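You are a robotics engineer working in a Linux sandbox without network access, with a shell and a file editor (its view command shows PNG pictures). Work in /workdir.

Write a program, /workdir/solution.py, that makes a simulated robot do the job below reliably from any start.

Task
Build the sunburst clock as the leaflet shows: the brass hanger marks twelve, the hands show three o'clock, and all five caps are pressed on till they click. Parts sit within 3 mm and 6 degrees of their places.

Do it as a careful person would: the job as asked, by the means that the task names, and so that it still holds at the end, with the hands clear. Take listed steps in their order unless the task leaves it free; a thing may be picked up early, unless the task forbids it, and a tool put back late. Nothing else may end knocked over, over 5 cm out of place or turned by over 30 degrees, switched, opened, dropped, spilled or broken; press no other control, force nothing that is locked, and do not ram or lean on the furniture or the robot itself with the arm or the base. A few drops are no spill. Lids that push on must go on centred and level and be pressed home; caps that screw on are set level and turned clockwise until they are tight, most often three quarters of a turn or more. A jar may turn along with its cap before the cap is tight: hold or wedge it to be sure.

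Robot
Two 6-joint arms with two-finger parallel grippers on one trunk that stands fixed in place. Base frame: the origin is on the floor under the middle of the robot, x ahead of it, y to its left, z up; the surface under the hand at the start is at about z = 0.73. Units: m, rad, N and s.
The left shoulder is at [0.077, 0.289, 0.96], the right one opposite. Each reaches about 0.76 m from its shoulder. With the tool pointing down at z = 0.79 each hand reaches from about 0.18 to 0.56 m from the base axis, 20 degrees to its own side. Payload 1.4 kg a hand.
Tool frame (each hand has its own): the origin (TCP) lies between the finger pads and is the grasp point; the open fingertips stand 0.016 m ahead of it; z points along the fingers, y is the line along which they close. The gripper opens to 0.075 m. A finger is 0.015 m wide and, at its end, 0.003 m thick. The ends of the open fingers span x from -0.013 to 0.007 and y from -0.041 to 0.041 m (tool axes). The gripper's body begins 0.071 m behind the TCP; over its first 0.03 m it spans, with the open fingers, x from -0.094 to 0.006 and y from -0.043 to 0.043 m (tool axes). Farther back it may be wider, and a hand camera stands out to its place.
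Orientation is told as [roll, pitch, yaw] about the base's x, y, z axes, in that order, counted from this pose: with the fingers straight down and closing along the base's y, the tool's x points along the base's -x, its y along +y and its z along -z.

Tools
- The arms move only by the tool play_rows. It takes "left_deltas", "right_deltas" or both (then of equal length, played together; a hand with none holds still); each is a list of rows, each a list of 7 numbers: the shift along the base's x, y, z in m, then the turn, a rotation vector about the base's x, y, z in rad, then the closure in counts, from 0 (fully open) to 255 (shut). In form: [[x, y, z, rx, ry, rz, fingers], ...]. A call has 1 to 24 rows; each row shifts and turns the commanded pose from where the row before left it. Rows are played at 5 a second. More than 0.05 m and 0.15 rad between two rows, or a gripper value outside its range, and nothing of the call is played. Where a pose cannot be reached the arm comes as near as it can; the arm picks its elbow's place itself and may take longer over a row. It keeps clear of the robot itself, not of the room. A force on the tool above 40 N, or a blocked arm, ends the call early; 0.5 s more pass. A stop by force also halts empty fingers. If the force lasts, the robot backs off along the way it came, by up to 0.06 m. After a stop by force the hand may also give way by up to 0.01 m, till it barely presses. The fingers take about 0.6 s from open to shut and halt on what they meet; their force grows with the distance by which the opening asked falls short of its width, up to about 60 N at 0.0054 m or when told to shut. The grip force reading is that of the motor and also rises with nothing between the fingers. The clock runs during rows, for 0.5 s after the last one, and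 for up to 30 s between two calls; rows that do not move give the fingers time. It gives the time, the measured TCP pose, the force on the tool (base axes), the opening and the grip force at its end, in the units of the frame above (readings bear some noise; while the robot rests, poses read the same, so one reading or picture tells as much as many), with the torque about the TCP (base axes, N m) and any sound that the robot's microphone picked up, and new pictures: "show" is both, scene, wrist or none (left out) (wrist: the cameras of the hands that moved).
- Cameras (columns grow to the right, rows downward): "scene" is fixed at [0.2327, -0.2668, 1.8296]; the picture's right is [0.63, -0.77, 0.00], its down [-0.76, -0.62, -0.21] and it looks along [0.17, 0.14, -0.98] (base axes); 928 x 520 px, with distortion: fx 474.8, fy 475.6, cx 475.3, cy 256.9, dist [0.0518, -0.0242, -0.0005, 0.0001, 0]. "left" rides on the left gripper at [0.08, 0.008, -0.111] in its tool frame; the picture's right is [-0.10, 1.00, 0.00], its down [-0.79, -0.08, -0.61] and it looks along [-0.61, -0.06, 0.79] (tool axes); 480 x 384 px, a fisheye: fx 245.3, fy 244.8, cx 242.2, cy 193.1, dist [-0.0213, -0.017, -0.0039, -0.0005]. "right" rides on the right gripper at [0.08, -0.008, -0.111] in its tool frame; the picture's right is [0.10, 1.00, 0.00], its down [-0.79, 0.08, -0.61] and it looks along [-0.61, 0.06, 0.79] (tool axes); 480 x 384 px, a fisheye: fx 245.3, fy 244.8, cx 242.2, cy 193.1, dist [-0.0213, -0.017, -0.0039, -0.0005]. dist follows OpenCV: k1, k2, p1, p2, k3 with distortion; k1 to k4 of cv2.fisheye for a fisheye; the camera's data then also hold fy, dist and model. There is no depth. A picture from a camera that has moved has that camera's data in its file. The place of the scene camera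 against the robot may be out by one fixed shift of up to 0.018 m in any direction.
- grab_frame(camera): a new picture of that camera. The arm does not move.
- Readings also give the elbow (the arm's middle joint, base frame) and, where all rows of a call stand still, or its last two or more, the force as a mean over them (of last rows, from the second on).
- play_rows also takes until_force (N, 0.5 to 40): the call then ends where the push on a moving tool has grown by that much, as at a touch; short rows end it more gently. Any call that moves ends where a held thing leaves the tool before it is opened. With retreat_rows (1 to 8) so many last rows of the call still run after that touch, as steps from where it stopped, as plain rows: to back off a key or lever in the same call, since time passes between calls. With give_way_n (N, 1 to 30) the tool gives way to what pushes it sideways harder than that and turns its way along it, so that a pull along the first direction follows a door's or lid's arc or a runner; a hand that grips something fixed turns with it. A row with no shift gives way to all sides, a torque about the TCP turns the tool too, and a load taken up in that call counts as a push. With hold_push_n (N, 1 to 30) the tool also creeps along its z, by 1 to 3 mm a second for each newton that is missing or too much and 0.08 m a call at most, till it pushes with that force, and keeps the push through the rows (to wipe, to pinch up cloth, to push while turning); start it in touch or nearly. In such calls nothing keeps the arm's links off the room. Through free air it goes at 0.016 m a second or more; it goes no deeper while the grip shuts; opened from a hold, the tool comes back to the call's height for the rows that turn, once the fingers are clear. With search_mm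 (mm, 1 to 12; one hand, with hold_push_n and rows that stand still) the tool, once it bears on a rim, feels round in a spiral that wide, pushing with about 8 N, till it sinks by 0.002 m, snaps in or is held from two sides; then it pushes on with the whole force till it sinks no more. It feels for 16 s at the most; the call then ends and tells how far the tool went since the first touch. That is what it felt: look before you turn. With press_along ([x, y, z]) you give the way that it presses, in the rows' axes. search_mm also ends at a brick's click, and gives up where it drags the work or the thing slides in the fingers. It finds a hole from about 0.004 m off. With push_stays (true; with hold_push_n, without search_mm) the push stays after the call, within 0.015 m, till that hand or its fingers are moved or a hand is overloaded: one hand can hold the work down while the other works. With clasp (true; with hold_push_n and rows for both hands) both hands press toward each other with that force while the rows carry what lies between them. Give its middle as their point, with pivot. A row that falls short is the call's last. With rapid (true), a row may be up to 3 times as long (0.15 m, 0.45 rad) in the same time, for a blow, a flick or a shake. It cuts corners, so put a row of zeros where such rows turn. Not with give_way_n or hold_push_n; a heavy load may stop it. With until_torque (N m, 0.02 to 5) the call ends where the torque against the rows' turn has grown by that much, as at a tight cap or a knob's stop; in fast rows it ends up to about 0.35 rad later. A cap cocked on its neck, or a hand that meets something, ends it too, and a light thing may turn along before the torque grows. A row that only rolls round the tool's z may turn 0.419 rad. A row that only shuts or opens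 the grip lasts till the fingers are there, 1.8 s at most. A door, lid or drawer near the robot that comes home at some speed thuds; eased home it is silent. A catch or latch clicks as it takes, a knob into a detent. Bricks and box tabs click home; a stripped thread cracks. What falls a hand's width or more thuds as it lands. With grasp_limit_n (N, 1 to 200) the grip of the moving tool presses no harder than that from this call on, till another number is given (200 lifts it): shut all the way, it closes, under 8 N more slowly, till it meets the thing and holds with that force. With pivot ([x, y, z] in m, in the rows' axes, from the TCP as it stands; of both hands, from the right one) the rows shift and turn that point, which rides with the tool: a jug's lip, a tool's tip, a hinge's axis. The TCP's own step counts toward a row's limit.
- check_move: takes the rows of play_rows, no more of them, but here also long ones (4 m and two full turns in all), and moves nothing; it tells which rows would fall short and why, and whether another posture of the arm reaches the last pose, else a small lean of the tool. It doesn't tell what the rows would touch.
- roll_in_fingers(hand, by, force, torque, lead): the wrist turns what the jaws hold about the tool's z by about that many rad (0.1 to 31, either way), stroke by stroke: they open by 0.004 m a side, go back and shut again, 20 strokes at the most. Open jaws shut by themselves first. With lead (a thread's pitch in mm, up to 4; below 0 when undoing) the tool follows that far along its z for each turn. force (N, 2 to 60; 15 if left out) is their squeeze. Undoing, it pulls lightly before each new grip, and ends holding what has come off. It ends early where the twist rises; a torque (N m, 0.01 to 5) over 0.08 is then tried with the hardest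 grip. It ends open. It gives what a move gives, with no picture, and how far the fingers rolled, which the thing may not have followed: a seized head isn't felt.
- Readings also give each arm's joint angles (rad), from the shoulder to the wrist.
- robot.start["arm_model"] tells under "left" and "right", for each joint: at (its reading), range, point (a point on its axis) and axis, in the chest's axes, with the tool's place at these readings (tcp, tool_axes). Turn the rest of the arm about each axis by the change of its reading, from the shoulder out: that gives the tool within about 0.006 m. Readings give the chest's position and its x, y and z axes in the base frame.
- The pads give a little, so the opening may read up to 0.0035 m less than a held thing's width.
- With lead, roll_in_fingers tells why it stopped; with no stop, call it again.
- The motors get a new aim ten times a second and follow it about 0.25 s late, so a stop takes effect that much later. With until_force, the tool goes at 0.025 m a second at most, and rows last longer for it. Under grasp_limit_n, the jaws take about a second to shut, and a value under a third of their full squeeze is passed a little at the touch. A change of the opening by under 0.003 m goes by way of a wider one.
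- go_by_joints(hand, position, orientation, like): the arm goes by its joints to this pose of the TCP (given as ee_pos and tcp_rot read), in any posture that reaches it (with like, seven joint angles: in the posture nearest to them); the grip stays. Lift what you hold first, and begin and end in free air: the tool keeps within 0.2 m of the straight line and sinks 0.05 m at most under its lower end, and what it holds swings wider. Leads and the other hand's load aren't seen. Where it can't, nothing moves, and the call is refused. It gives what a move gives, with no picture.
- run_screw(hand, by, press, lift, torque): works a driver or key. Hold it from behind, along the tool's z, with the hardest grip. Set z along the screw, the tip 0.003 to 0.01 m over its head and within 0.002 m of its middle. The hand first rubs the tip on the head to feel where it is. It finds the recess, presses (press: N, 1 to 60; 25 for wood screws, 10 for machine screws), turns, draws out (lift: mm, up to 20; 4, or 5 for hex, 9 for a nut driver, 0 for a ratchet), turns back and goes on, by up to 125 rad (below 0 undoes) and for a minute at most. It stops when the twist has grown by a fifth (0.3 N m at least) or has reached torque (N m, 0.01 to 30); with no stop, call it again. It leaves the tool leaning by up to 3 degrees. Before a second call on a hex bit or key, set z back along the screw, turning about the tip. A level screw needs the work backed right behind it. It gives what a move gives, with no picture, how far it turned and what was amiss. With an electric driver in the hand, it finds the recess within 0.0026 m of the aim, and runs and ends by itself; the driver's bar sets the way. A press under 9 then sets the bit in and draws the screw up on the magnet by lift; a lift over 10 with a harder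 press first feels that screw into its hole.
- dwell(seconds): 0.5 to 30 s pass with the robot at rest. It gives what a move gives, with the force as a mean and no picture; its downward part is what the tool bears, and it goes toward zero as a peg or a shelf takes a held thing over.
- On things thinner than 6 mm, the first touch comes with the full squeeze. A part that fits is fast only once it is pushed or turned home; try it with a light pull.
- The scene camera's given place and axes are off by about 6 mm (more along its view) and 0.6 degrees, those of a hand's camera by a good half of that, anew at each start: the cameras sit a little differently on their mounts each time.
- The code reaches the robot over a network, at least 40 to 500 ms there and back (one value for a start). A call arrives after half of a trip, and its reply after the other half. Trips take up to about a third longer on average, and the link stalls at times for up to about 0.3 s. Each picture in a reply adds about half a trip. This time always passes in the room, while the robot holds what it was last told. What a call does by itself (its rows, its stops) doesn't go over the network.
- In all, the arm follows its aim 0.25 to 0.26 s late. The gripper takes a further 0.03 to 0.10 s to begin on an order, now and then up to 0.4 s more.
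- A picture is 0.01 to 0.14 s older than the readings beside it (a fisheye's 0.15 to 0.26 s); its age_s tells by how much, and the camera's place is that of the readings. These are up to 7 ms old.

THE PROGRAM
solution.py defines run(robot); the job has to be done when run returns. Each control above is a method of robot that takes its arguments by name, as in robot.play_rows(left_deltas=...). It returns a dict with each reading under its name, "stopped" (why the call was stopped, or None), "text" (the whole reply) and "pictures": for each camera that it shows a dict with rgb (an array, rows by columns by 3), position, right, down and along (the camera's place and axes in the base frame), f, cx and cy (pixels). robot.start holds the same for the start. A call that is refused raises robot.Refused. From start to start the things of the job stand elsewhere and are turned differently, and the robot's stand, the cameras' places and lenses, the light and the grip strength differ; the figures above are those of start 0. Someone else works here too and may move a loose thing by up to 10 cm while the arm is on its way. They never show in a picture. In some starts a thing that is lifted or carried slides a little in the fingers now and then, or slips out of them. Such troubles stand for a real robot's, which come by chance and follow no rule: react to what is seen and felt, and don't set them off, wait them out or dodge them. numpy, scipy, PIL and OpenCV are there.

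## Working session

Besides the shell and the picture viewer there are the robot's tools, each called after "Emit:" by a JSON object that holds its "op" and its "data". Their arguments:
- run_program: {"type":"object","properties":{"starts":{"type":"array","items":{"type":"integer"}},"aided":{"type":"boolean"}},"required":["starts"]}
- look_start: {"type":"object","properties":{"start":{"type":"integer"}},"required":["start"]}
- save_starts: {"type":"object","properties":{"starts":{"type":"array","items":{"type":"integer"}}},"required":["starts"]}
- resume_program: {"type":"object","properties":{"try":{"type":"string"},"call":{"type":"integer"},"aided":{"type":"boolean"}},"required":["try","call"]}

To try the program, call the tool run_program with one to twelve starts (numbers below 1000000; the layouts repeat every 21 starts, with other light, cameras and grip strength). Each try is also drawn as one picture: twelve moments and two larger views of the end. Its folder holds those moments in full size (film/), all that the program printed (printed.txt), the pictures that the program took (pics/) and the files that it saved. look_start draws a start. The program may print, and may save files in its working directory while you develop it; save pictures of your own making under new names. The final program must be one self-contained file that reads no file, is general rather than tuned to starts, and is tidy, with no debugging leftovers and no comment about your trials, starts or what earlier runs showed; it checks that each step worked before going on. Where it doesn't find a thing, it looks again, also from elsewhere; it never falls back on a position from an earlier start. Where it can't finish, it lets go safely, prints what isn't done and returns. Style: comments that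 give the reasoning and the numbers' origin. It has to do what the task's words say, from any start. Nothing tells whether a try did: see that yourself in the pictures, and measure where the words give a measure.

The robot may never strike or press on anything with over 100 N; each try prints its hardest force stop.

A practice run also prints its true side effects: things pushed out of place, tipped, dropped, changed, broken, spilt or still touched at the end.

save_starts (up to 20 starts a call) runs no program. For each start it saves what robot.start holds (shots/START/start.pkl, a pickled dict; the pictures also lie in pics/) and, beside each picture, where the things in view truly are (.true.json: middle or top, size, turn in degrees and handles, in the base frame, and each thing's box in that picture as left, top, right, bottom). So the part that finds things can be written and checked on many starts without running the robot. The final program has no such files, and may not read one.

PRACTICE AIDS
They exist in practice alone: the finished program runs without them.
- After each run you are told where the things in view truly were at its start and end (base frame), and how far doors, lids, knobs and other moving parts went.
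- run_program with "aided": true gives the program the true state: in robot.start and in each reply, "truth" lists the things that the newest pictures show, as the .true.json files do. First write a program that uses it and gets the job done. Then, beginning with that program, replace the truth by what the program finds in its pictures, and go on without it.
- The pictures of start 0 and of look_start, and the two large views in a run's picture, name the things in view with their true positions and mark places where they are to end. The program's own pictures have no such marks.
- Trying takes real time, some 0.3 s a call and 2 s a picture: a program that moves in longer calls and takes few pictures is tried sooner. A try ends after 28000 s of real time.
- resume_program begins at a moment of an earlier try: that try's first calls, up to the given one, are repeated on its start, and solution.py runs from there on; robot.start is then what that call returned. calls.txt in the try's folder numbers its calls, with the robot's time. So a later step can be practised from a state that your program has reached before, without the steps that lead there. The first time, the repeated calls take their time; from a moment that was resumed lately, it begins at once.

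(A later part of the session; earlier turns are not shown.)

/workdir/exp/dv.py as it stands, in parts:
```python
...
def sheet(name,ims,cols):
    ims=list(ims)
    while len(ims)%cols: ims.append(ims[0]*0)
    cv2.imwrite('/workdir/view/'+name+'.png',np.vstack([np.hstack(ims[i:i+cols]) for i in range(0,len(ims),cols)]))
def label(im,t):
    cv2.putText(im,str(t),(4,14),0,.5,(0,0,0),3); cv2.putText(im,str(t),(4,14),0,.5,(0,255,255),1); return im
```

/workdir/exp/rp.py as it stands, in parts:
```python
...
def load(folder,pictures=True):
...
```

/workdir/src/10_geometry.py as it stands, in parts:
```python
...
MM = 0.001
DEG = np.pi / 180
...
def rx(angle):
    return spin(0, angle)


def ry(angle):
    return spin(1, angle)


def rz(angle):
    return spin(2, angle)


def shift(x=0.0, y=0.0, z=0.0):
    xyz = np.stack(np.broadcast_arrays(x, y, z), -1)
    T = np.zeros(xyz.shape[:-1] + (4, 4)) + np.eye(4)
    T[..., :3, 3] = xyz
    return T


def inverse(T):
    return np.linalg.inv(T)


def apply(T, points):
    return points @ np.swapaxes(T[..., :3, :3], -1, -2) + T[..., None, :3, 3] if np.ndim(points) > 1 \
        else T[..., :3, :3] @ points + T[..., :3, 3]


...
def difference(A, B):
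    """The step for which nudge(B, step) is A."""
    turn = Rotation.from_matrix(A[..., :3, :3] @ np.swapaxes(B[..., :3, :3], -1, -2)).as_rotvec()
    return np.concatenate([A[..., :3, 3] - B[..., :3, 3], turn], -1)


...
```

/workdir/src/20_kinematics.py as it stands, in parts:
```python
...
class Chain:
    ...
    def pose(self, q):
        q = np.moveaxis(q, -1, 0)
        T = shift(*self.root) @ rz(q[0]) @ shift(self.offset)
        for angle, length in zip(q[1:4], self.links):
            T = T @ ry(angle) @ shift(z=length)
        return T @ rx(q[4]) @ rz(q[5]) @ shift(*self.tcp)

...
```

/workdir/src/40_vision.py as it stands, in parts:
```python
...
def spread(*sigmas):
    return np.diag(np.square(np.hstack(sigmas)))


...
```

```bash
cd /workdir && cat src/40_vision.py src/45_calibration.py
```

```text
# ---------------------------------------------------------------- pictures

class View:
    """One picture of a hand's fisheye camera; `pose` is the best estimate of where it was taken."""

    def __init__(self, picture, q, width):
        self.lens, self.q, self.width = picture, q, width
        self.rgb = picture["rgb"]
        self.centre = np.array([picture["cx"], picture["cy"]])
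        self.focal = np.array([picture["f"], picture["fy"]])
        self.pose = np.eye(4)
        self.free = np.ones(self.rgb.shape[:2], bool)

    def to_pixels(self, local):
        off_axis = np.hypot(local[..., 0], local[..., 1]) + 1e-12
        angle = np.arctan2(off_axis, local[..., 2])
        bent = np.minimum(angle, 1.3)
        bent = angle * np.polyval(np.r_[self.lens["dist"][::-1], 1], bent * bent)
        return self.centre + self.focal * local[..., :2] * (bent / off_axis)[..., None]

    def project(self, points):
        return self.to_pixels((points - self.pose[:3, 3]) @ self.pose[:3, :3])

    def rays(self, pixels):
        """Directions in the camera's own frame."""
        plane = (pixels - self.centre) / self.focal
        angle = bent = norm(plane) + 1e-12
        for _ in range(6):
            angle = bent / np.polyval(np.r_[self.lens["dist"][::-1], 1], angle * angle)
        return np.c_[plane * (np.sin(angle) / bent)[:, None], np.cos(angle)]

    def mask_gripper(self, mount):
        """Leaves out the gripper, the picture's frame and the dark corners outside the lens circle."""
        rows, columns = self.rgb.shape[:2]
        free = np.zeros((rows, columns), np.uint8)
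        cv2.circle(free, tuple(self.centre.astype(int).tolist()), int(1.03 * self.focal[0]), 1, -1)
        free[[0, -1]] = free[:, [0, -1]] = 0
        rings = [finger_rings(self.width, side) for side in (1, -1)]
        pieces = [finger[i:i + 2] for finger in rings for i in range(len(FINGER) - 1)]
        half = self.width / 2 + FINGER[-1, 3]
        pieces += [prism(rectangle((-0.045, -half), (FINGER_BACK, half)), -0.068, -0.058).solids[0],
                   prism(rectangle((-0.09, -0.047), (FINGER_BACK, 0.047)), -0.16, -0.068).solids[0]]
        for piece in pieces:
            corners = piece.reshape(-1, 3)
            corners = np.vstack([corners, (corners + np.roll(corners, 1, 0)) / 2])
            pixels = self.to_pixels(apply(inverse(mount), corners))
            cv2.fillConvexPoly(free, cv2.convexHull(pixels.round().astype(np.int32)), 0)
        self.free = cv2.erode(free, np.ones((5, 5))) > 0

    def shows(self, pixels):
        column, row = np.moveaxis(np.clip(pixels.round().astype(int), 0, np.array(self.free.shape[::-1]) - 1), -1, 0)
        return self.free[row, column]

    def colours(self, pixels):
        where = np.atleast_3d(pixels.T).T.astype(np.float32) if pixels.ndim == 2 else pixels.astype(np.float32)
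        found = cv2.remap(self.rgb, where, None, cv2.INTER_CUBIC, borderMode=cv2.BORDER_REPLICATE)
        return found.reshape(pixels.shape[:-1] + (3,)).astype(np.float32)

    def outline(self, shape, pose, blockers=()):
        """Visible edge points of a shape at a pose: in space, in the picture, and the picture's normal there."""
        edges = shape.edges
        sight = apply(inverse(pose), self.pose[:3, 3]) - edges[:, :3]
        one, two = (sight * edges[:, 6:9]).sum(1) > 0, (sight * edges[:, 9:12]).sum(1) > 0
        edges = edges[np.choose(edges[:, 12].astype(int) + 1, [one & two, one != two, one | two])]
        points = apply(pose, edges[:, :3])
        pixels = self.project(points)
        along = self.project(points + 1e-4 * edges[:, 3:6] @ pose[:3, :3].T) - pixels
        # An edge that runs nearly along the line of sight has no direction in the picture.
        keep = self.shows(pixels) & (norm(along) * norm(points - self.pose[:3, 3]) > 0.25e-4 * self.focal[0])
        for other, place in blockers:
            back = inverse(place)
            keep[keep] = ~other.hides(apply(back, self.pose[:3, 3]), apply(back, points[keep]))
        return points[keep], pixels[keep], unit(along[keep])[:, ::-1] * (1, -1)

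    def steps(self, pixels, normals, reach):
        """Colour steps across each edge point within `reach` pixels: their offsets, and weights from 0 to 1."""
        offsets = np.arange(-reach - 1.5, reach + 1.51, 0.5)
        line = pixels[:, None] + offsets[:, None] * normals[:, None]
        sideways = normals[:, None, ::-1] * (1, -1)
        profile = sum(self.colours(line + k * sideways) for k in (-1, 0, 1)) / 3
        step = norm(profile[:, 4:] + profile[:, 3:-1] - profile[:, 1:-3] - profile[:, :-4]) / 3
        before, here, after = step[:, :-2], step[:, 1:-1], step[:, 2:]
        peak = (here > before) & (here >= after)
        fraction = np.where(peak, (before - after) / np.minimum(2 * (before + after - 2 * here), -1e-6), 0)
        # Grain makes steps of up to some 5 grey levels a pixel; a step of 10 counts half.
        return offsets[3:-3] + 0.5 * fraction, peak * here ** 2 / (here ** 2 + 10.0 ** 2)


Fit = namedtuple("Fit", "pose covariance support count")


def spread(*sigmas):
    return np.diag(np.square(np.hstack(sigmas)))


def fit_edges(view, shape, pose, covariance, reaches, blockers=(), start=None):
    """Moves a shape until its edges lie on colour steps, held back by a prior (pose, covariance).

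    Each step near an edge point pulls with a Gaussian weight that narrows as the fit closes in, so that
    shadows and grain lose to the steps that agree with one another. `support` is the mean weight at the end.
    """
    prior, stiffness = pose, np.linalg.inv(covariance)
    pose = pose if start is None else start
    result = Fit(pose, covariance, 0.0, 0)
    for reach in reaches:
        points, pixels, normals = view.outline(shape, pose, blockers)
        if len(points) < 8:
            return Fit(prior, covariance, 0.0, 0)
        offsets, weights = view.steps(pixels, normals, reach)
        moved = view.project(points + 1e-5 * np.eye(3)[:, None]) - pixels
        gradient = (moved * normals).sum(2).T * 1e5
        jacobian = np.c_[gradient, np.cross(points - pose[:3, 3], gradient)]
        so_far, step = difference(pose, prior), np.zeros(6)
        for width in np.geomspace(reach / 2, max(reach / 5, 0.5), 5):
            pull = weights * np.exp(-0.5 * ((offsets - (jacobian @ step)[:, None]) / width) ** 2)
            total = pull.sum(1)
            trust = jacobian.T * (total / (total + 0.15) / (2 * width ** 2))
            information = trust @ jacobian + stiffness
            step = np.linalg.solve(information, trust @ ((pull * offsets).sum(1) / (total + 1e-9)) - stiffness @ so_far)
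        pose = nudge(pose, step)
        result = Fit(pose, np.linalg.inv(information), total.mean(), len(points))
    return result


# ---------------------------------------------------------------- calibration

class Calibration:
    """Where one hand and its camera truly are for given readings.

    The errors are a shift of the whole arm, an offset of each joint, and sag under gravity at the shoulder and
    the wrist. A Kalman filter learns them from every picture that shows the board or the base.
    """

    PRIOR = spread([15 * MM] * 3, [0.5 * DEG] * 3, [4 * DEG] * 3, 1.0 * DEG, 0.5 * DEG)
    # What no calibration catches: play in the joints, most of all in the first.
    PLAY = spread([0.4 * MM] * 3, 0.13 * DEG, [0.05 * DEG] * 2, [0.12 * DEG] * 3, 0, 0)

    def __init__(self, chain, mount):
        self.chain, self.mount = chain, mount
        self.errors, self.covariance = np.zeros(11), self.PRIOR

    def offsets(self, q, errors):
        upper, fore, wrist = np.moveaxis(np.sin(np.cumsum(q[..., 1:4], -1)), -1, 0)
        sag = np.stack([(upper + fore) / 2 - 0.7, wrist], -1) * errors[..., 9:]
        return errors[..., 3:9] + sag @ np.eye(6)[[1, 3]]

    def tool(self, q, errors=None):
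        errors = self.errors if errors is None else errors
        return shift(*errors[..., :3].T) @ self.chain.pose(q + self.offsets(q, errors))

    def joints(self, T):
        """The readings at which the tool truly has the pose T."""
        true = self.chain.joints(shift(*-self.errors[:3]) @ T)
        return true - self.offsets(true - self.errors[3:9], self.errors)

    def predict(self, view):
        view.pose = self.tool(view.q) @ self.mount

    def learn_mount(self, views):
        """The fingers are in every picture, and their outline places the camera against them."""
        covariance, drift = spread([4 * MM] * 3, [0.25 * DEG] * 3), spread([0.05 * MM] * 3, [0.01 * DEG] * 3)
        found = []
        for view in views:
            view.pose = self.mount
            found.append(fit_edges(view, fingertips_shape(view.width), np.eye(4), covariance, (10, 7, 5, 3, 2)))
        steps = np.array([difference(fit.pose, np.eye(4)) for fit in found])
        self.mount = inverse(nudge(np.eye(4), np.median(steps, 0))) @ self.mount

    def learn(self, view, shape, place, reaches=(5, 3, 2), blockers=()):
        """Fits a shape that stands at a known place; corrects the view's pose by it and updates the errors."""
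        self.predict(view)
        seems = self.tool(view.q) @ inverse(self.tool(view.q, self.errors + 1e-6 * np.eye(11))) @ place
        jacobian = difference(seems, place).T * 1e6
        expected = jacobian @ (self.covariance + self.PLAY) @ jacobian.T
        fit = fit_edges(view, shape, place, expected, reaches, blockers)
        step = difference(fit.pose, place)
        # A weak or very surprising fit has caught the wrong edges (30 is far out for chi-square with 6 degrees).
        if fit.support < 0.3 or step @ np.linalg.solve(expected, step) > 30:
            return None
        gain = self.covariance @ jacobian.T @ np.linalg.inv(expected)
        self.errors = self.errors + gain @ step
        self.covariance = self.covariance - gain @ (expected - fit.covariance) @ gain.T
        view.pose = place @ inverse(fit.pose) @ view.pose
        return fit


def chroma(rgb):
    """Log ratios red/green and blue/green; they change little with the brightness."""
    level = np.log(np.asarray(rgb, np.float32) + 4)
    return level[..., [0, 2]] - level[..., 1:2]


def hit_level(origins, rays, z):
    return origins + rays * ((z - origins[..., 2]) / np.minimum(rays[..., 2], -0.05))[..., None]


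def board_depth(points):
    """How far points of the base's frame lie inside the board's edge (below 0 outside)."""
    return np.minimum(points[..., :2] - BOARD_LOW, BOARD_HIGH - points[..., :2]).min(-1)


def rough_calibration(calibration, views, board=None):
    """Brings an arm to within a few pixels by colour alone: the board is the one blue thing on a wooden table.

    Without a board's pose given, it is found and returned; the arm's own shift in x and y then counts as none.
    """
    pixels = np.mgrid[6:views[0].rgb.shape[1]:10, 6:views[0].rgb.shape[0]:10].reshape(2, -1).T.astype(float)
    index, rays, colours = [], [], []
    for i, view in enumerate(views):
        calibration.predict(view)
        seen = pixels[view.shows(pixels)]
        points = hit_level(view.pose[:3, 3], view.rays(seen) @ view.pose[:3, :3].T, BOARD_TOP)
        seen = seen[norm(points - view.pose[:3, 3]) < 0.5]
        index += [i] * len(seen)
        rays.append(view.rays(seen))
        colours.append(cv2.blur(view.rgb, (5, 5))[seen[:, 1].astype(int), seen[:, 0].astype(int)])
    rays, colours, q = np.vstack(rays), np.vstack(colours), np.array([view.q for view in views])
    redness = chroma(colours) @ (1, -1)
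    lit = colours[:, 1] > 70
    # Wood is some 0.4 redder than the board, and the leaflet's paper some 0.15.
    blue = lit & (redness < np.percentile(redness[lit], 12) + 0.11)

    def ground(errors):
        cameras = (calibration.tool(q, errors) @ calibration.mount)[index]
        return hit_level(cameras[:, :3, 3], np.einsum("nij,nj->ni", cameras[:, :3, :3], rays), BOARD_TOP)

    def misfit(points, place, scale):
        local = apply(inverse(place), points)
        inside = np.minimum(board_depth(local), norm(local[:, :2]) - BASE_RADIUS - 0.004)
        # Parts lie on the board, so a pixel that isn't blue there says less.
        wrong = np.maximum(0, np.where(blue, -inside, inside))
        return np.where(blue, 1, 0.7) * np.tanh(wrong / scale)

    free = [0, 1, 2, 6, 7, 8]
    if board is None:
        points = ground(calibration.errors)[::4]
        middle = np.median(ground(calibration.errors)[blue], 0)
        places = [shift(middle[0] + x, middle[1] + y, BOARD_TOP) @ rz(turn) for x in np.arange(-0.09, 0.1, 0.03)
                  for y in np.arange(-0.21, 0.22, 0.03) for turn in np.arange(-30, 31, 15) * DEG]
        depths = (board_depth(apply(inverse(place), points)) for place in places)
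        scores = [((depth > 0) & (norm(points[:, :2] - place[:2, 3]) > BASE_RADIUS)) @ (blue[::4] - 0.5)
                  for depth, place in zip(depths, places)]
        board, free = places[np.argmax(scores)], free[2:]
    sigma = np.sqrt(np.diag(calibration.PRIOR))[free]

    def unpack(x):
        errors = np.zeros(11)
        errors[free] = x[:len(free)] * sigma
        return errors, board @ (shift(*x[4:6] * 0.05) @ rz(x[6] * 0.1) if len(x) > 6 else np.eye(4))

    x = np.zeros(6 if len(free) == 6 else 7)
    for scale in (0.04, 0.015, 0.006):
        x = least_squares(lambda x: np.r_[misfit(ground(unpack(x)[0]), unpack(x)[1], scale), 0.5 * x], x,
                          ftol=1e-3, diff_step=None, max_nfev=15).x
    calibration.errors, board = unpack(x)
    return board
```

```bash
cd /workdir && cat exp/dv.py exp/rp.py exp/rec.py exp/tr.py exp/e4.py exp/c1.py exp/build.sh; cat exp/ba.py
```

```text
import sys,os; sys.path[:0]=['/workdir','/workdir/exp']
from solution import *
import rp,pickle,time
np.set_printoptions(precision=2,suppress=True,linewidth=190)
def reading(d,side):
    r=d[side+'_tcp_rot']; return shift(*d[side+'_ee_pos'])@rz(r[2])@ry(r[1])@rx(r[0])@DOWN
def campose(p):
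    u,_,vt=np.linalg.svd(np.array([p['right'],p['down'],p['along']],float).T); T=shift(*p['position']); T[:3,:3]=u@vt; return T
def draw(view,items,sc=3,mask=True,blockers=(),gamma=1):
    im=cv2.resize(np.ascontiguousarray(view.rgb[:,:,::-1]),None,fx=sc,fy=sc,interpolation=cv2.INTER_CUBIC)
    if gamma!=1: im=(255*(im/255.)**gamma).astype(np.uint8)
    if mask:
        m=cv2.resize(view.free.astype(np.uint8),None,fx=sc,fy=sc,interpolation=cv2.INTER_NEAREST)
        im[m!=cv2.erode(m,np.ones((3,3)))]=(255,0,255)
    for sh,T in items:
        for u in view.outline(sh,T,blockers)[1]: cv2.circle(im,tuple(np.round(((u+.5)*sc-.5)*8).astype(int).tolist()),7,(0,255,0),-1,cv2.LINE_AA,3)
    return im
def crop(im,view,point,half,sc):
    u=(view.project(np.array(point))*sc).astype(int); im=cv2.copyMakeBorder(im,half,half,half,half,0); u=np.clip(u,0,[im.shape[1]-2*half,im.shape[0]-2*half])
    return im[u[1]:u[1]+2*half,u[0]:u[0]+2*half].copy()
def sheet(name,ims,cols):
    ims=list(ims)
    while len(ims)%cols: ims.append(ims[0]*0)
    cv2.imwrite('/workdir/view/'+name+'.png',np.vstack([np.hstack(ims[i:i+cols]) for i in range(0,len(ims),cols)]))
def label(im,t):
    cv2.putText(im,str(t),(4,14),0,.5,(0,0,0),3); cv2.putText(im,str(t),(4,14),0,.5,(0,255,255),1); return im
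import pickle,glob,cv2,numpy as np,os
def load(folder,pictures=True):
    L=[]; f=open(folder+'/log.pkl','rb')
    while True:
        try: L.append(pickle.load(f))
        except EOFError: break
    if pictures:
        files=sorted(glob.glob(folder+'/pics/*.png')); by={}
        for n in files:
            im=cv2.imread(n)[:,:,::-1].copy(); by[int(im.sum())]=(im,n)
        for _,_,r in L:
            if isinstance(r,dict):
                for p in r['pictures'].values(): p['rgb'],p['file']=by.get(p['rgb'],(None,None))
    return L
class End(BaseException): pass
class Replay:
    class Refused(Exception): pass
    def __init__(s,folder):
        s.L=load(folder); s.start=s.L[0][2]; s.calls=0; s.truth=s.start.get('truth'); s.clock=0
    def __getattr__(s,name):
        def call(**kw):
            s.calls+=1
            if s.calls>=len(s.L): raise End('log ends')
            n,k,r=s.L[s.calls]
            if n!=name or ('show' in k)!=('show' in kw): raise End(f'call {s.calls}: {name} {list(kw)} but log has {n} {list(k)}')
            if isinstance(r,str): raise s.Refused(r)
            s.truth=r.get('truth') or s.truth; s.clock=r.get('clock',s.clock)
            return r
        return call


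# ---- development only: records every call and reply so that a run can be replayed offline
class Recorder:
    def __init__(self, robot):
        import pickle
        self._robot, self._file, self._dump = robot, open('log.pkl', 'wb'), pickle.dump
        self.Refused, self.start = robot.Refused, robot.start
        self.truth = robot.start.get('truth'); self.calls = 0; self.clock = 0
        self._save('start', {}, robot.start)

    def _save(self, name, kw, reply):
        if isinstance(reply, dict):
            reply = dict(reply)
            reply['pictures'] = {k: dict(p, rgb=int(p['rgb'].sum())) for k, p in (reply.get('pictures') or {}).items()}
        self._dump((name, kw, reply), self._file); self._file.flush()

    def __getattr__(self, name):
        def call(**kw):
            self.calls += 1
            try:
                reply = getattr(self._robot, name)(**kw)
            except self.Refused as e:
                self._save(name, kw, str(e)); raise
            self._save(name, kw, reply)
            self.truth = reply.get('truth') or self.truth; self.clock = reply.get('clock', self.clock)
            return reply
        return call


_run = run


def run(robot):
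    import time
    cv2.setNumThreads(1)
    try:
        _run(Recorder(robot))
    finally:
        print('cpu %.0f' % time.process_time())
import json,glob,numpy as np
def truth(s):
    out={}
    for f in glob.glob(f'/workdir/shots/{s}/pics/*.true.json'):
        j=json.load(open(f))
        if isinstance(j,dict): j=[v for v in j.values() if isinstance(v,list)][0]
        for t in j: out[(t['name'],tuple(t['centre']))]=t
    return list(out.values())

def readpose(d,side):
    r=d[side+'_tcp_rot']; return shift(*d[side+'_ee_pos'])@rz(r[2])@ry(r[1])@rx(r[0])@DOWN
class A:
    def __init__(s,robot,side):
        s.r=robot;s.side=side;s.k=Chain(robot.start,side);s.cmd=readpose(robot.start,side);s.grip=0
    def play(s,poses,**kw):
        rows=[]
        for T in poses: rows.append(difference(T,s.cmd).tolist()+[s.grip]); s.cmd=T
        while rows:
            d=s.r.play_rows(**{s.side+'_deltas':rows[:24]},**(kw if len(rows)<=24 else {})); rows=rows[24:]
            if d['stopped']: print(d['stopped'])
        return d
    def to(s,T,hold=2,**kw):
        q=s.k.joints(T); assert s.k.margin(q)>0,q
        q0=s.k.joints(s.cmd)
        for n in range(1,200):
            P=s.k.pose(q0+np.linspace(0,1,n+1)[:,None]*(q-q0)); D=difference(P[1:],P[:-1])
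            if norm(D[:,:3]).max()<.048 and norm(D[:,3:]).max()<.148: break
        return s.play(list(P[1:])+[P[-1]]*hold,**kw)
    def polar(s,az,r,z,lean,roll,side=0):
        m=1 if s.side=='right' else -1
        return shift(*s.k.root[:2])@rz(m*az*DEG)@shift(r,0,.73+z)@ry(-lean*DEG)@rx(m*side*DEG)@rz(m*roll*DEG)@DOWN
RIGHT=[(22,.36,.19,12,0),(25,.40,.17,12,60),(42,.44,.17,15,80),(40,.27,.17,0,25),(5,.24,.17,-5,0),(-30,.24,.17,-5,0),(-62,.26,.17,0,-25),
  (-62,.45,.17,15,-70),(-42,.49,.16,22,-60),(-20,.50,.15,25,-50),(-12,.50,.15,25,50),(8,.50,.15,25,60),(25,.44,.13,10,-50,15)]
LEFT=[(40,.38,.19,15,0),(50,.42,.17,15,45),(52,.46,.15,20,-30,-12),(30,.50,.15,25,-50),(18,.50,.15,25,55),(-5,.47,.17,20,55),(-5,.27,.17,0,0),(30,.24,.17,-5,0)]
def run(robot):
    R=A(robot,'right');L=A(robot,'left')
    L.to(L.polar(-35,.28,.22,0,0),hold=0)
    for p in RIGHT: R.to(R.polar(*p),show='wrist')
    R.to(R.polar(-40,.28,.22,0,0),hold=0)
    for p in LEFT: L.to(L.polar(*p),show='wrist')
from dv import *
BOARD=prism(rectangle(BOARD_LOW,BOARD_HIGH),-9*MM,0,10*MM); BOARD=Shape(BOARD.edges[BOARD.edges[:,2]>-MM],[])
LM=BOARD+base_shape()+pins_shape()
OUT={}
for s in (2,4,5,7,10,12,16,18,19):
    L=rp.load(f'/workdir/runs/007_start{s}'); st=L[0][2]; board=None; OUT[s]={}
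    for side in('right','left'):
        t=time.process_time(); ch=Chain(st,side); R=[r for _,_,r in L[1:] if side in r['pictures']]
        cal=Calibration(ch,inverse(reading(st,side))@campose(st['pictures'][side]))
        V=[View(r['pictures'][side],ch.joints(reading(r,side)),r[side+'_width']) for r in R]
        m0=cal.mount; cal.learn_mount(V[:7])
        for v in V: v.mask_gripper(cal.mount)
        t1=time.process_time(); board=rough_calibration(cal,V,board); e0=cal.errors.copy(); t2=time.process_time()
        for p in range(2):
            cal.covariance=cal.PRIOR
            F=[cal.learn(v,LM,board,(9,6,4,2.5) if p==0 else (5,3,2),[(LM,board)]) for v in V]
        sc=np.r_[[1e3]*3,[57.3]*8]
        print(s,side,'t %.1f %.1f %.1f'%(t1-t,t2-t1,time.process_time()-t2),'mnt',difference(cal.mount,m0)[:3]*1e3,'board',board[:2,3]*1e3,round(heading(board)/DEG,1))
        print('   rough',e0[[0,1,2,6,7,8]]*sc[[0,1,2,6,7,8]],'fine',cal.errors*sc); print('   sup',np.array([f.support if f else 0 for f in F]),'dev',np.array([norm(difference(v.pose@inverse(cal.mount),cal.tool(v.q))[:3])*1e3 for v in V]).round(1))
        OUT[s][side]=(cal,V)
    OUT[s]['board']=board; OUT[s]['truth']=list({tuple(t['centre']):t for _,_,r in L for t in r.get('truth') or []}.values())
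pickle.dump(OUT,open('c1.pkl','wb'))
sheet('m',[draw(v,[(LM,OUT[18]['board'])],2,blockers=[(LM,OUT[18]['board'])]) for v in (OUT[18]['right'][1][0],OUT[18]['right'][1][9],OUT[18]['left'][1][0],OUT[18]['left'][1][3])],2)
#!/bin/bash
# build.sh [extra files]: concatenates src and the extras into solution.py
cd /workdir; cat src/[0-9]*.py "$@" > solution.py; python3 -c "import ast;ast.parse(open('solution.py').read())"
from dv import *
import solution as S
OUT=pickle.load(open('c1.pkl','rb'))
SH={10:(0,-.1),12:(0,-.05),18:(-.05,-.1)}
P=dict(x0=-138,x1=161,y0=-400,y1=400,bx=463,by=-190,Ro=111.6,Ri=101.1,zr=27.2,zf=21.2,rp=80,zt=40.7,zs=27.7,pr=2.5,hr=14.6,zh=32.2,ar=2.8,za=68.5,wt=17,we=99.5,gap=.33,th=13.5,wc=57.9,hole=3.05,hx=80)
def models(p):
    b=prism(rectangle((p['x0']*MM,p['y0']*MM),(p['x1']*MM,p['y1']*MM)),-9*MM,0,9.87*MM); e=b.edges[b.edges[:,2]>-MM]
    parts=[e,lathe([(p['Ro'],0),(p['Ro'],p['zr']),(p['Ri'],p['zr']),(p['Ri'],p['zf'])],96,8*MM,False).edges,lathe([(p['hr'],p['zf']),(p['hr'],p['zh'])],24,4*MM,False).edges,lathe([(p['ar'],p['zh']),(p['ar'],p['za'])],12,3*MM,False).edges]
    for h in range(12): parts.append(lathe([(p['pr'],p['zf']),(p['pr'],p['zs'] if h%3 else p['zt'])],10,4*MM,False).moved(hour_frame(h)@shift(p['rp']*MM)).edges)
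    B=np.vstack(parts); B[:,:3]+=(p['bx']*MM,p['by']*MM,BOARD_TOP)
    arc=np.linspace(-1,1,9)*(np.pi/12-p['gap']/p['we']); tip=p['wt']*np.tan(np.pi/12)-p['gap']
    o=np.vstack([(p['wt'],-tip),p['we']*np.c_[np.cos(arc),np.sin(arc)],(p['wt'],tip)])*MM-(p['wc']*MM,0)
    W=prism(o,0,p['th']*MM,3.07*MM).edges; H=bore(p['hole'],p['th']).edges.copy(); H[:,0]+=(p['hx']-p['wc'])*MM
    return B,W,np.vstack([W,H])
def scene(p,s,M=None):
    B,W,H=M or models(p); B=B.copy(); B[:,:2]+=SH.get(s,(0,0)); E=[B]
    for t in OUT[s]['truth']:
        if 'wedge' in t['name'] and t['tilt']==0:
            c=t['centre']; E.append(Shape(H if 'pad' in t['name'] else W,[]).moved(shift(c[0],c[1],.739 if c[2]>.742 else .73)@rz(t['yaw']*DEG)).edges)
    return np.vstack(E)
def vis(v,E):
    sight=v.pose[:3,3]-E[:,:3]; one,two=(sight*E[:,6:9]).sum(1)>0,(sight*E[:,9:12]).sum(1)>0
    k=np.choose(E[:,12].astype(int)+1,[one&two,one!=two,one|two])&(norm(sight)<.45); uv=v.project(E[:,:3]); al=v.project(E[:,:3]+1e-4*E[:,3:6])-uv
    k&=v.shows(uv)&(norm(al)*norm(sight)>.25e-4*245); i=np.nonzero(k)[0]
    return i,uv[i],unit(al[i])[:,::-1]*(1,-1)
VS=[]
for s,o in OUT.items():
    Tb=shift(P['bx']*MM,P['by']*MM,BOARD_TOP)@shift(*SH.get(s,(0,0))); E=scene(P,s)
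    for side in('right','left'):
        for v in o[side][1]:
            v.mask_gripper(o[side][0].mount); v.pose=Tb@inverse(o['board'])@v.pose; v.s=s; v.side=side; c=shift(*apply(v.pose,np.array([0,0,.25])))
            f=fit_edges(v,Shape(E,[]).moved(inverse(c)),c,spread([4*MM]*3,[1*DEG]*3),(10,7,4,2.5))
            v.pose=c@inverse(f.pose)@v.pose
            if f.support>.45 and f.count>120: VS.append(v)
print(len(VS))
keys=list(P)
for it in range(4):
    M=models(P); Ms=[models({**P,k:P[k]+1e-3}) for k in keys]; A=np.eye(len(keys))*.1; b=np.zeros(len(keys)); sto=[]; SC={}
    for v in VS:
        if v.s not in SC: SC={v.s:(scene(P,v.s,M),[scene(P,v.s,m) for m in Ms])}
        E,Es=SC[v.s]; i,uv,n=vis(v,E); off,w=v.steps(uv,n,3); p=w*np.exp(-.5*(off/1.2)**2); k=p.argmax(1); y=off[np.arange(len(k)),k]; wt=p.max(1)/(1+(y/.6)**2)
        G=((v.project(E[i,:3]+1e-5*np.eye(3)[:,None])-uv)*n).sum(2).T*1e5
        Jp=np.stack([((e[i,:3]-E[i,:3])*G).sum(1)*1e3 for e in Es],1); Jc=-np.c_[G,np.cross(E[i,:3]-v.pose[:3,3],G)]
        Hi=np.linalg.inv(Jc.T*wt@Jc+np.linalg.inv(spread([5*MM]*3,[DEG]*3))); C=Jp.T*wt@Jc; g=Jc.T@(wt*y)
        A+=Jp.T*wt@Jp-C@Hi@C.T; b+=Jp.T@(wt*y)-C@Hi@g; sto.append((Hi,C,g)); v.cov=Hi
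    x=np.linalg.solve(A,b)
    for k,d in zip(keys,x): P[k]+=d
    for v,(Hi,C,g) in zip(VS,sto): v.pose=nudge(v.pose,Hi@(g-C.T@x))
    print({k:round(float(P[k]),2) for k in keys})
pickle.dump((VS,P,{s:o['truth'] for s,o in OUT.items()},{(s,side):o[side][0] for s,o in OUT.items() for side in('left','right')}),open('ba.pkl','wb'))
```

View /workdir/start0/pics/000_scene.png

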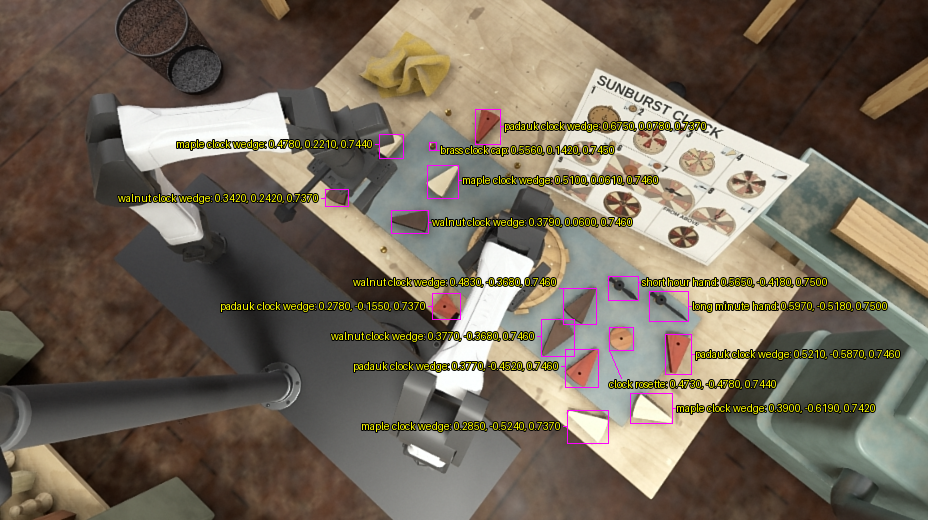

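```bash
cd /workdir/exp && cat > t1.py <<'E'
from dv import *
VS,P,TR,CAL=pickle.load(open('ba.pkl','rb'))
V=[v for v in VS if v.s==7 and v.side=='right']
sheet('m',[label(cv2.resize(np.ascontiguousarray(v.rgb[:,:,::-1]),None,fx=1,fy=1),i) for i,v in enumerate(V[:12])],4)
E
OMP_NUM_THREADS=1 python3 t1.py
```

```text
(no output)
```

View /workdir/view/m.png

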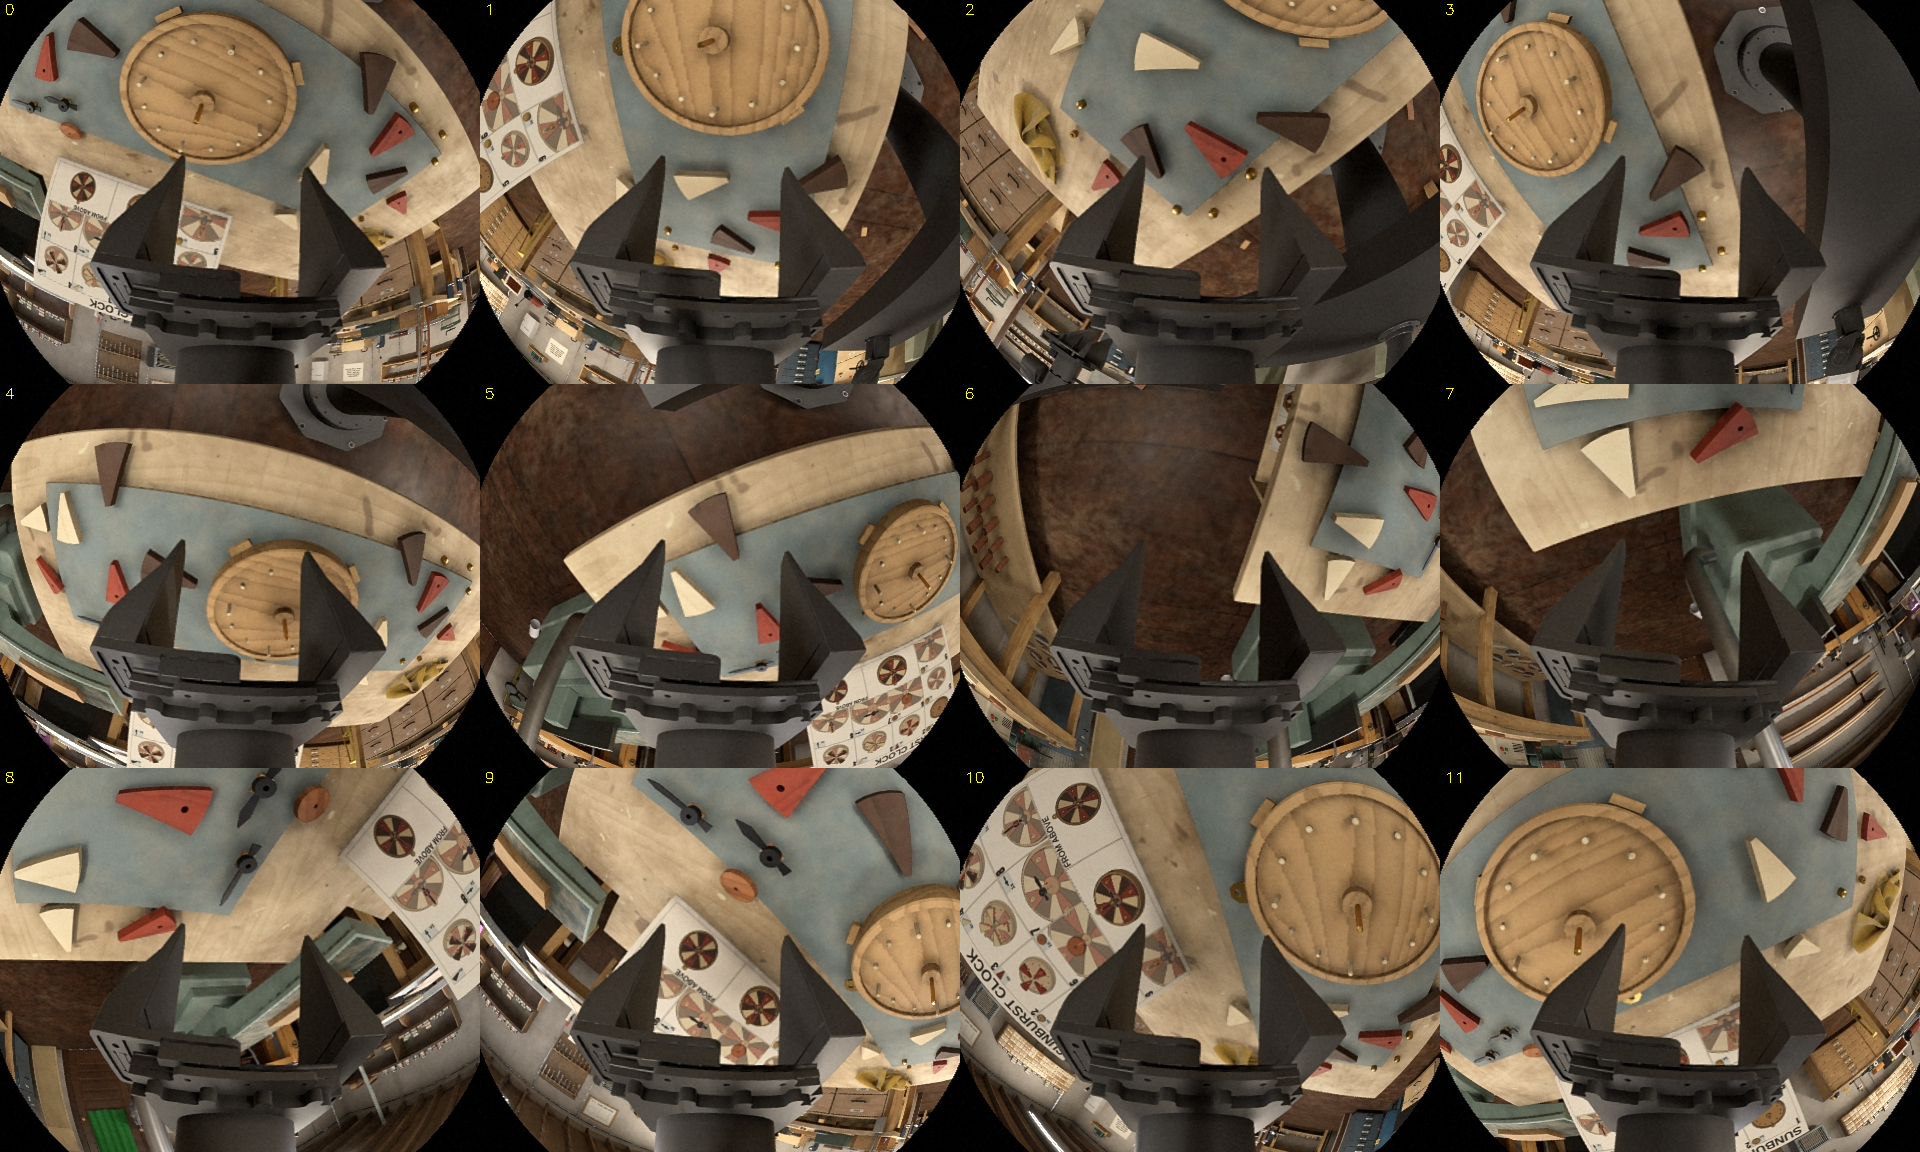

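```bash
cd /workdir/exp && cat > k4.py <<'E'
from dv import *
VS,P,TR,CAL=pickle.load(open('ba.pkl','rb'))
G={}
for v in VS: G.setdefault((v.s,v.side),[]).append(v)
def grav(ch,q):
    # gravity torque about each joint from a point mass near the gripper's body, and the forearm
    T=shift(*ch.root)@rz(q[:,0])@shift(ch.offset); fr=[]
    for a,l in zip(q[:,1:4].T,ch.links):
        fr.append((T[:,:3,3],T[:,:3,1])); T=T@ry(a)@shift(z=l)
    fr.append((T[:,:3,3],T[:,:3,0])); T=T@rx(q[:,4]); fr.append((T[:,:3,3],T[:,:3,2])); T=T@rz(q[:,5])
    g=np.array([0,0,-1.])
    return fr,T,g
def model(ch,q,x,mount,opt):
    fr,T,g=grav(ch,q); com=apply(T,np.array([0,0,.08])); com2=apply(T,np.array([.05,0,0.]))-T[:,:3,3]
    tq=np.stack([(np.cross(com-p,g)*a).sum(1) for p,a in fr],1)
    off=np.zeros((len(q),6))+x[3:9]
    off[:,1]+=x[9]*(tq[:,0]-.4)/.4; off[:,2]+=x[10]*(tq[:,1]-.3)/.3; off[:,3]+=x[11]*tq[:,2]/.15; off[:,4]+=x[12]*tq[:,3]/.08; off[:,5]+=x[13]*(np.cross(com2,g)*fr[4][1]).sum(1)/.05
    off+=x[14:20]*(q-q.mean(0))
    W=shift(*x[:3])@rx(x[20])@ry(x[21])
    return W@ch.pose(q+off)@mount@shift(*x[22:25])@rx(x[25])@ry(x[26])@rz(x[27])
base=np.r_[[15*MM]*3,[1*DEG]*3,[4*DEG]*3]
OPT={'none':{}, 'sag2':{9:2*DEG,11:2*DEG},'sag5':{i:2*DEG for i in range(9,14)},'sag5+gain':{**{i:2*DEG for i in range(9,14)},**{i:.02 for i in range(14,20)}},
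 'sag5+tilt':{**{i:2*DEG for i in range(9,14)},20:DEG,21:DEG},'sag5+mount':{**{i:2*DEG for i in range(9,14)},**{i:2*MM for i in (22,23,24)},**{i:.4*DEG for i in (25,26,27)}}}
for name,o in OPT.items():
    sig=np.r_[base,np.zeros(19)]
    for k,s in o.items(): sig[k]=s
    R=[];X=[]
    for key,V in G.items():
        if len(V)<11: continue
        cal=CAL[key]; q=np.array([v.q for v in V]); P=np.array([v.pose for v in V]); c=shift(z=.2)
        Wt=np.array([np.linalg.inv(np.linalg.cholesky(v.cov+spread([.3*MM]*3,[.05*DEG]*3))) for v in V])
        f=lambda x:np.r_[np.einsum('nij,nj->ni',Wt,difference(model(cal.chain,q,x*sig,cal.mount,o),P)).ravel(),x]
        r=least_squares(f,np.zeros(28),loss='soft_l1',f_scale=2); X.append(r.x*sig); R.append(difference(model(cal.chain,q,r.x*sig,cal.mount,o)@inverse(cal.mount),P@inverse(cal.mount)))
    R=np.vstack(R); X=np.array(X); print(name,len(X),'rms',R.std(0)*np.r_[[1e3]*3,[57.3]*3],'mad',1.48*np.median(abs(R),0)*np.r_[[1e3]*3,[57.3]*3])
    k=sig>0; sc=np.r_[[1e3]*3,[57.3]*11,[100]*6,57.3,57.3,[1e3]*3,[57.3]*3]; print('   mean',(X.mean(0)*sc)[k]); print('   std ',(X.std(0)*sc)[k])
E
OMP_NUM_THREADS=1 python3 k4.py
```

```text
none 9 rms [1.63 1.28 1.2  0.31 0.34 0.17] mad [1.58 0.96 1.19 0.28 0.46 0.18]
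   mean [ 5.54  0.86 -4.52  0.23 -0.59 -0.07  1.73  0.88  0.26]
   std  [13.68  3.27  5.49  0.58  0.22  0.64  4.01  1.95  1.75]
sag2 9 rms [1.09 1.22 1.11 0.39 0.28 0.17] mad [1.06 1.01 0.93 0.36 0.26 0.17]
   mean [ 6.52  0.8  -1.43  0.25 -0.75  0.82  0.62  0.89  0.26  0.59  1.13]
   std  [13.62  3.35  3.17  0.59  0.19  0.53  3.34  1.97  1.76  0.31  0.26]
sag5 9 rms [0.87 0.99 1.18 0.34 0.25 0.17] mad [0.72 0.99 1.09 0.29 0.23 0.16]
   mean [ 6.61  0.8  -1.38  0.25 -0.82  1.09  0.76  0.85  0.26 -0.08  2.15  0.19  2.33 -0.  ]
   std  [13.67  3.35  3.14  0.59  0.22  0.58  3.27  1.97  1.76  0.5   0.78  0.44  0.29  0.08]
sag5+gain 9 rms [0.74 1.04 1.14 0.35 0.24 0.17] mad [0.68 1.01 0.92 0.3  0.22 0.16]
   mean [ 8.08  0.84  2.66  0.25 -0.92  2.19 -0.35  0.87  0.28 -1.18  2.89  0.76  1.61 -0.96  0.34  1.39 -0.06  1.6  -1.1  -0.65]
   std  [13.54  3.4   3.93  0.59  0.29  0.8   3.16  1.97  1.74  0.72  0.91  0.87  0.23  0.42  0.1   0.52  0.43  1.23  0.17  0.28]
sag5+tilt 9 rms [0.84 0.93 0.8  0.21 0.23 0.17] mad [0.66 0.83 0.73 0.23 0.18 0.19]
   mean [13.99  1.14 -3.44  0.22 -0.24  0.49  1.02  0.81  0.23  0.13  1.17  0.68  2.13  0.1   0.03 -0.51]
   std  [14.08  3.79  2.93  0.59  0.35  0.25  3.31  1.98  1.75  0.28  0.3   0.27  0.3   0.1   0.13  0.36]
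sag5+mount 9 rms [0.77 0.99 1.12 0.36 0.21 0.15] mad [0.71 1.04 0.8  0.29 0.21 0.14]
   mean [ 7.58  1.07 -8.36  0.25 -0.88  0.64  1.36  1.    0.26  0.45  0.83 -0.19  1.17 -0.03  0.    3.29 -3.77 -0.22  0.07  0.05]
   std  [13.65  3.48  2.76  0.58  0.25  0.54  3.2   2.03  1.75  0.27  0.69  0.5   0.57  0.1   0.27  0.72  0.64  0.16  0.1   0.09]
```

```bash
cd /workdir/exp && cat > k5.py <<'E'
from dv import *
VS,P,TR,CAL=pickle.load(open('ba.pkl','rb'))
G={}
for v in VS: G.setdefault((v.s,v.side),[]).append(v)
def model(ch,q,x,mount):
    cum=np.cumsum(q[:,1:4],1); lever=np.cumsum((np.sin(cum)*(ch.links+[0,0,.08]))[:,::-1],1)[:,::-1]
    off=np.zeros((len(q),6))+x[3:9]
    off[:,1:4]+=x[9:12]*(lever-[.4,.3,0])/[.4,.3,.15]; off[:,4]+=x[12]*-np.cos(cum[:,2])*np.sin(q[:,4])
    W=shift(*x[:3])@shift(*ch.root)@rx(x[13])@ry(x[14])@shift(*-ch.root)
    return W@ch.pose(q+off)@mount
sig=np.r_[[15*MM]*3,[1*DEG]*3,[4*DEG]*3,[2*DEG]*4,DEG,DEG]; mean=np.zeros(15); sc=np.r_[[1e3]*3,[57.3]*12]
for it in range(4):
    R=[];X=[];K=[]
    for key,V in G.items():
        if len(V)<6: continue
        cal=CAL[key]; q=np.array([v.q for v in V]); P=np.array([v.pose for v in V])
        Wt=np.array([np.linalg.inv(np.linalg.cholesky(v.cov+spread([.5*MM]*3,[.1*DEG]*3))) for v in V])
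        f=lambda x:np.r_[np.einsum('nij,nj->ni',Wt,difference(model(cal.chain,q,mean+x*sig,cal.mount),P)).ravel(),x]
        r=least_squares(f,np.zeros(15),loss='soft_l1',f_scale=2); X.append(mean+r.x*sig); K.append(key); R.append(difference(model(cal.chain,q,X[-1],cal.mount)@inverse(cal.mount),P@inverse(cal.mount)))
    R=np.vstack(R); X=np.array(X); print(len(X),'rms',R.std(0)*np.r_[[1e3]*3,[57.3]*3])
    for sd in('right','left'):
        k=np.array([a[1]==sd for a in K]); print(sd,'mean',X[k].mean(0)*sc); print('      std',X[k].std(0)*sc)
    mean[[4,5,9,10,11,12,14]]=X.mean(0)[[4,5,9,10,11,12,14]]; sig[9:13]=.7*DEG
for k,x in zip(K,X): print(k,(x*sc).round(1))
E
OMP_NUM_THREADS=1 python3 k5.py
```

```text
18 rms [0.84 0.91 0.8  0.23 0.22 0.18]
right mean [ 5.4   0.6  -3.06  0.22 -0.24  0.53  1.03  0.81  0.23  0.03  1.53  0.51 -2.12  0.04 -0.49]
      std [13.88  3.28  2.1   0.6   0.37  0.28  3.15  1.99  1.74  0.33  0.34  0.36  0.36  0.12  0.36]
left mean [-1.27  1.21 -2.95  0.1   0.13  0.34 -0.34  0.62 -1.08  0.6   0.99  0.63 -0.88  0.13 -1.06]
      std [9.86 2.44 2.68 0.42 0.43 0.35 2.44 1.53 1.09 0.26 0.48 0.3  0.33 0.07 0.44]
18 rms [0.83 0.91 0.8  0.23 0.23 0.18]
right mean [ 5.41  0.61 -2.54  0.22 -0.21  0.61  0.9   0.81  0.23  0.07  1.41  0.58 -2.02  0.03 -0.49]
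      std [13.9   3.29  2.26  0.6   0.35  0.24  3.24  1.99  1.74  0.26  0.16  0.28  0.29  0.12  0.36]
left mean [-1.22  1.1  -1.92  0.1   0.22  0.55 -0.56  0.61 -1.08  0.46  1.28  0.56 -1.31  0.1  -1.11]
      std [9.87 2.39 2.84 0.42 0.43 0.36 2.51 1.54 1.09 0.18 0.13 0.15 0.14 0.06 0.47]
18 rms [0.82 0.91 0.8  0.23 0.23 0.18]
right mean [ 5.42  0.6  -2.17  0.22 -0.2   0.67  0.82  0.81  0.24  0.03  1.47  0.57 -2.07  0.03 -0.49]
      std [13.9   3.28  2.26  0.6   0.36  0.24  3.24  1.99  1.74  0.26  0.16  0.28  0.29  0.12  0.36]
left mean [-1.21  1.08 -1.48  0.11  0.25  0.63 -0.65  0.6  -1.08  0.42  1.34  0.55 -1.41  0.09 -1.12]
      std [9.88 2.39 2.84 0.42 0.43 0.36 2.51 1.54 1.09 0.18 0.13 0.15 0.14 0.06 0.47]
18 rms [0.82 0.91 0.8  0.23 0.23 0.18]
right mean [ 5.43  0.6  -2.    0.22 -0.19  0.71  0.79  0.81  0.24  0.01  1.5   0.56 -2.09  0.03 -0.49]
      std [13.9   3.28  2.25  0.6   0.36  0.24  3.24  1.99  1.74  0.26  0.16  0.28  0.28  0.12  0.36]
left mean [-1.21  1.07 -1.27  0.11  0.26  0.66 -0.69  0.6  -1.08  0.4   1.39  0.53 -1.45  0.09 -1.12]
      std [9.88 2.39 2.84 0.42 0.43 0.37 2.51 1.54 1.09 0.18 0.13 0.15 0.14 0.06 0.47]
(2, 'right') [19.9  4.1 -5.   0.1  0.3  0.8  4.1  1.1 -2.5 -0.4  1.6  0.9 -1.9 -0.1 -1.1]
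(2, 'left') [-11.1  -1.3   1.1   0.3  -0.2   0.9  -3.1   0.3  -0.8   0.6   1.4   0.3  -1.6   0.2  -0.7]
(4, 'right') [-0.3 -3.2 -3.  -0.4 -0.1  0.7 -0.5 -1.4  3.3  0.4  1.5  0.2 -2.  -0.1 -1. ]
(4, 'left') [19.1  0.9 -4.8 -0.5  0.3  1.1  4.  -1.1 -2.3  0.4  1.5  0.7 -1.2  0.2 -1.5]
(5, 'right') [-10.4  -0.5  -0.1  -0.1  -0.    0.5  -2.7   0.1   1.2  -0.1   1.5   0.5  -1.8   0.   -0.6]
(5, 'left') [-10.9   1.    3.   -0.    0.2   1.   -3.7   0.3  -1.1   0.2   1.3   0.3  -1.5   0.1  -0.9]
(7, 'right') [-12.7   1.9   1.2   0.5   0.3   0.4  -3.3   1.9  -0.   -0.1   1.4   0.4  -2.1   0.1  -0.6]
(7, 'left') [-1.6  4.8 -3.2  0.1  0.9  0.1 -0.2  1.3 -3.3  0.4  1.1  0.6 -1.4  0.  -1.4]
(10, 'right') [-4.9 -1.4  1.6 -0.5 -0.5  1.1 -2.1 -1.5  0.3  0.   1.7  0.4 -2.2 -0.  -0.3]
(10, 'left') [-10.3  -2.4   0.5  -0.1  -0.3   1.1  -3.3  -1.   -0.7   0.6   1.6   0.5  -1.5   0.1  -0.8]
(12, 'right') [29.6 -2.8 -4.6 -0.2 -0.5  1.   6.4 -1.   0.2 -0.3  1.6  1.  -1.6 -0.1 -0.1]
(12, 'left') [ 5.1  3.8 -3.7  0.1  1.   0.7  0.7  1.6 -0.8  0.6  1.2  0.6 -1.2  0.1 -2.2]
(16, 'right') [ 1.7  2.9 -2.3  0.3 -0.8  0.7 -0.   1.5 -1.5  0.3  1.5  0.4 -2.5  0.1 -0. ]
(16, 'left') [-6.   3.2  1.   0.9  0.1  0.4 -1.8  3.5  0.1  0.2  1.4  0.5 -1.6  0.1 -0.5]
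(18, 'right') [20.  -2.3 -3.4  0.8 -0.2  0.6  4.2  1.5  2.4  0.2  1.1  0.9 -2.2  0.3 -0.3]
(18, 'left') [ 9.5 -1.8 -5.3 -0.3 -0.   0.3  2.5 -1.3 -1.3  0.4  1.5  0.8 -1.5  0.  -1. ]
(19, 'right') [ 5.8  6.7 -2.3  1.4 -0.3  0.6  1.1  5.2 -1.2  0.1  1.5  0.4 -2.4 -0.  -0.4]
(19, 'left') [-4.7  1.4 -0.1  0.6  0.5  0.4 -1.2  2.   0.5  0.2  1.5  0.6 -1.5  0.  -1.1]
```

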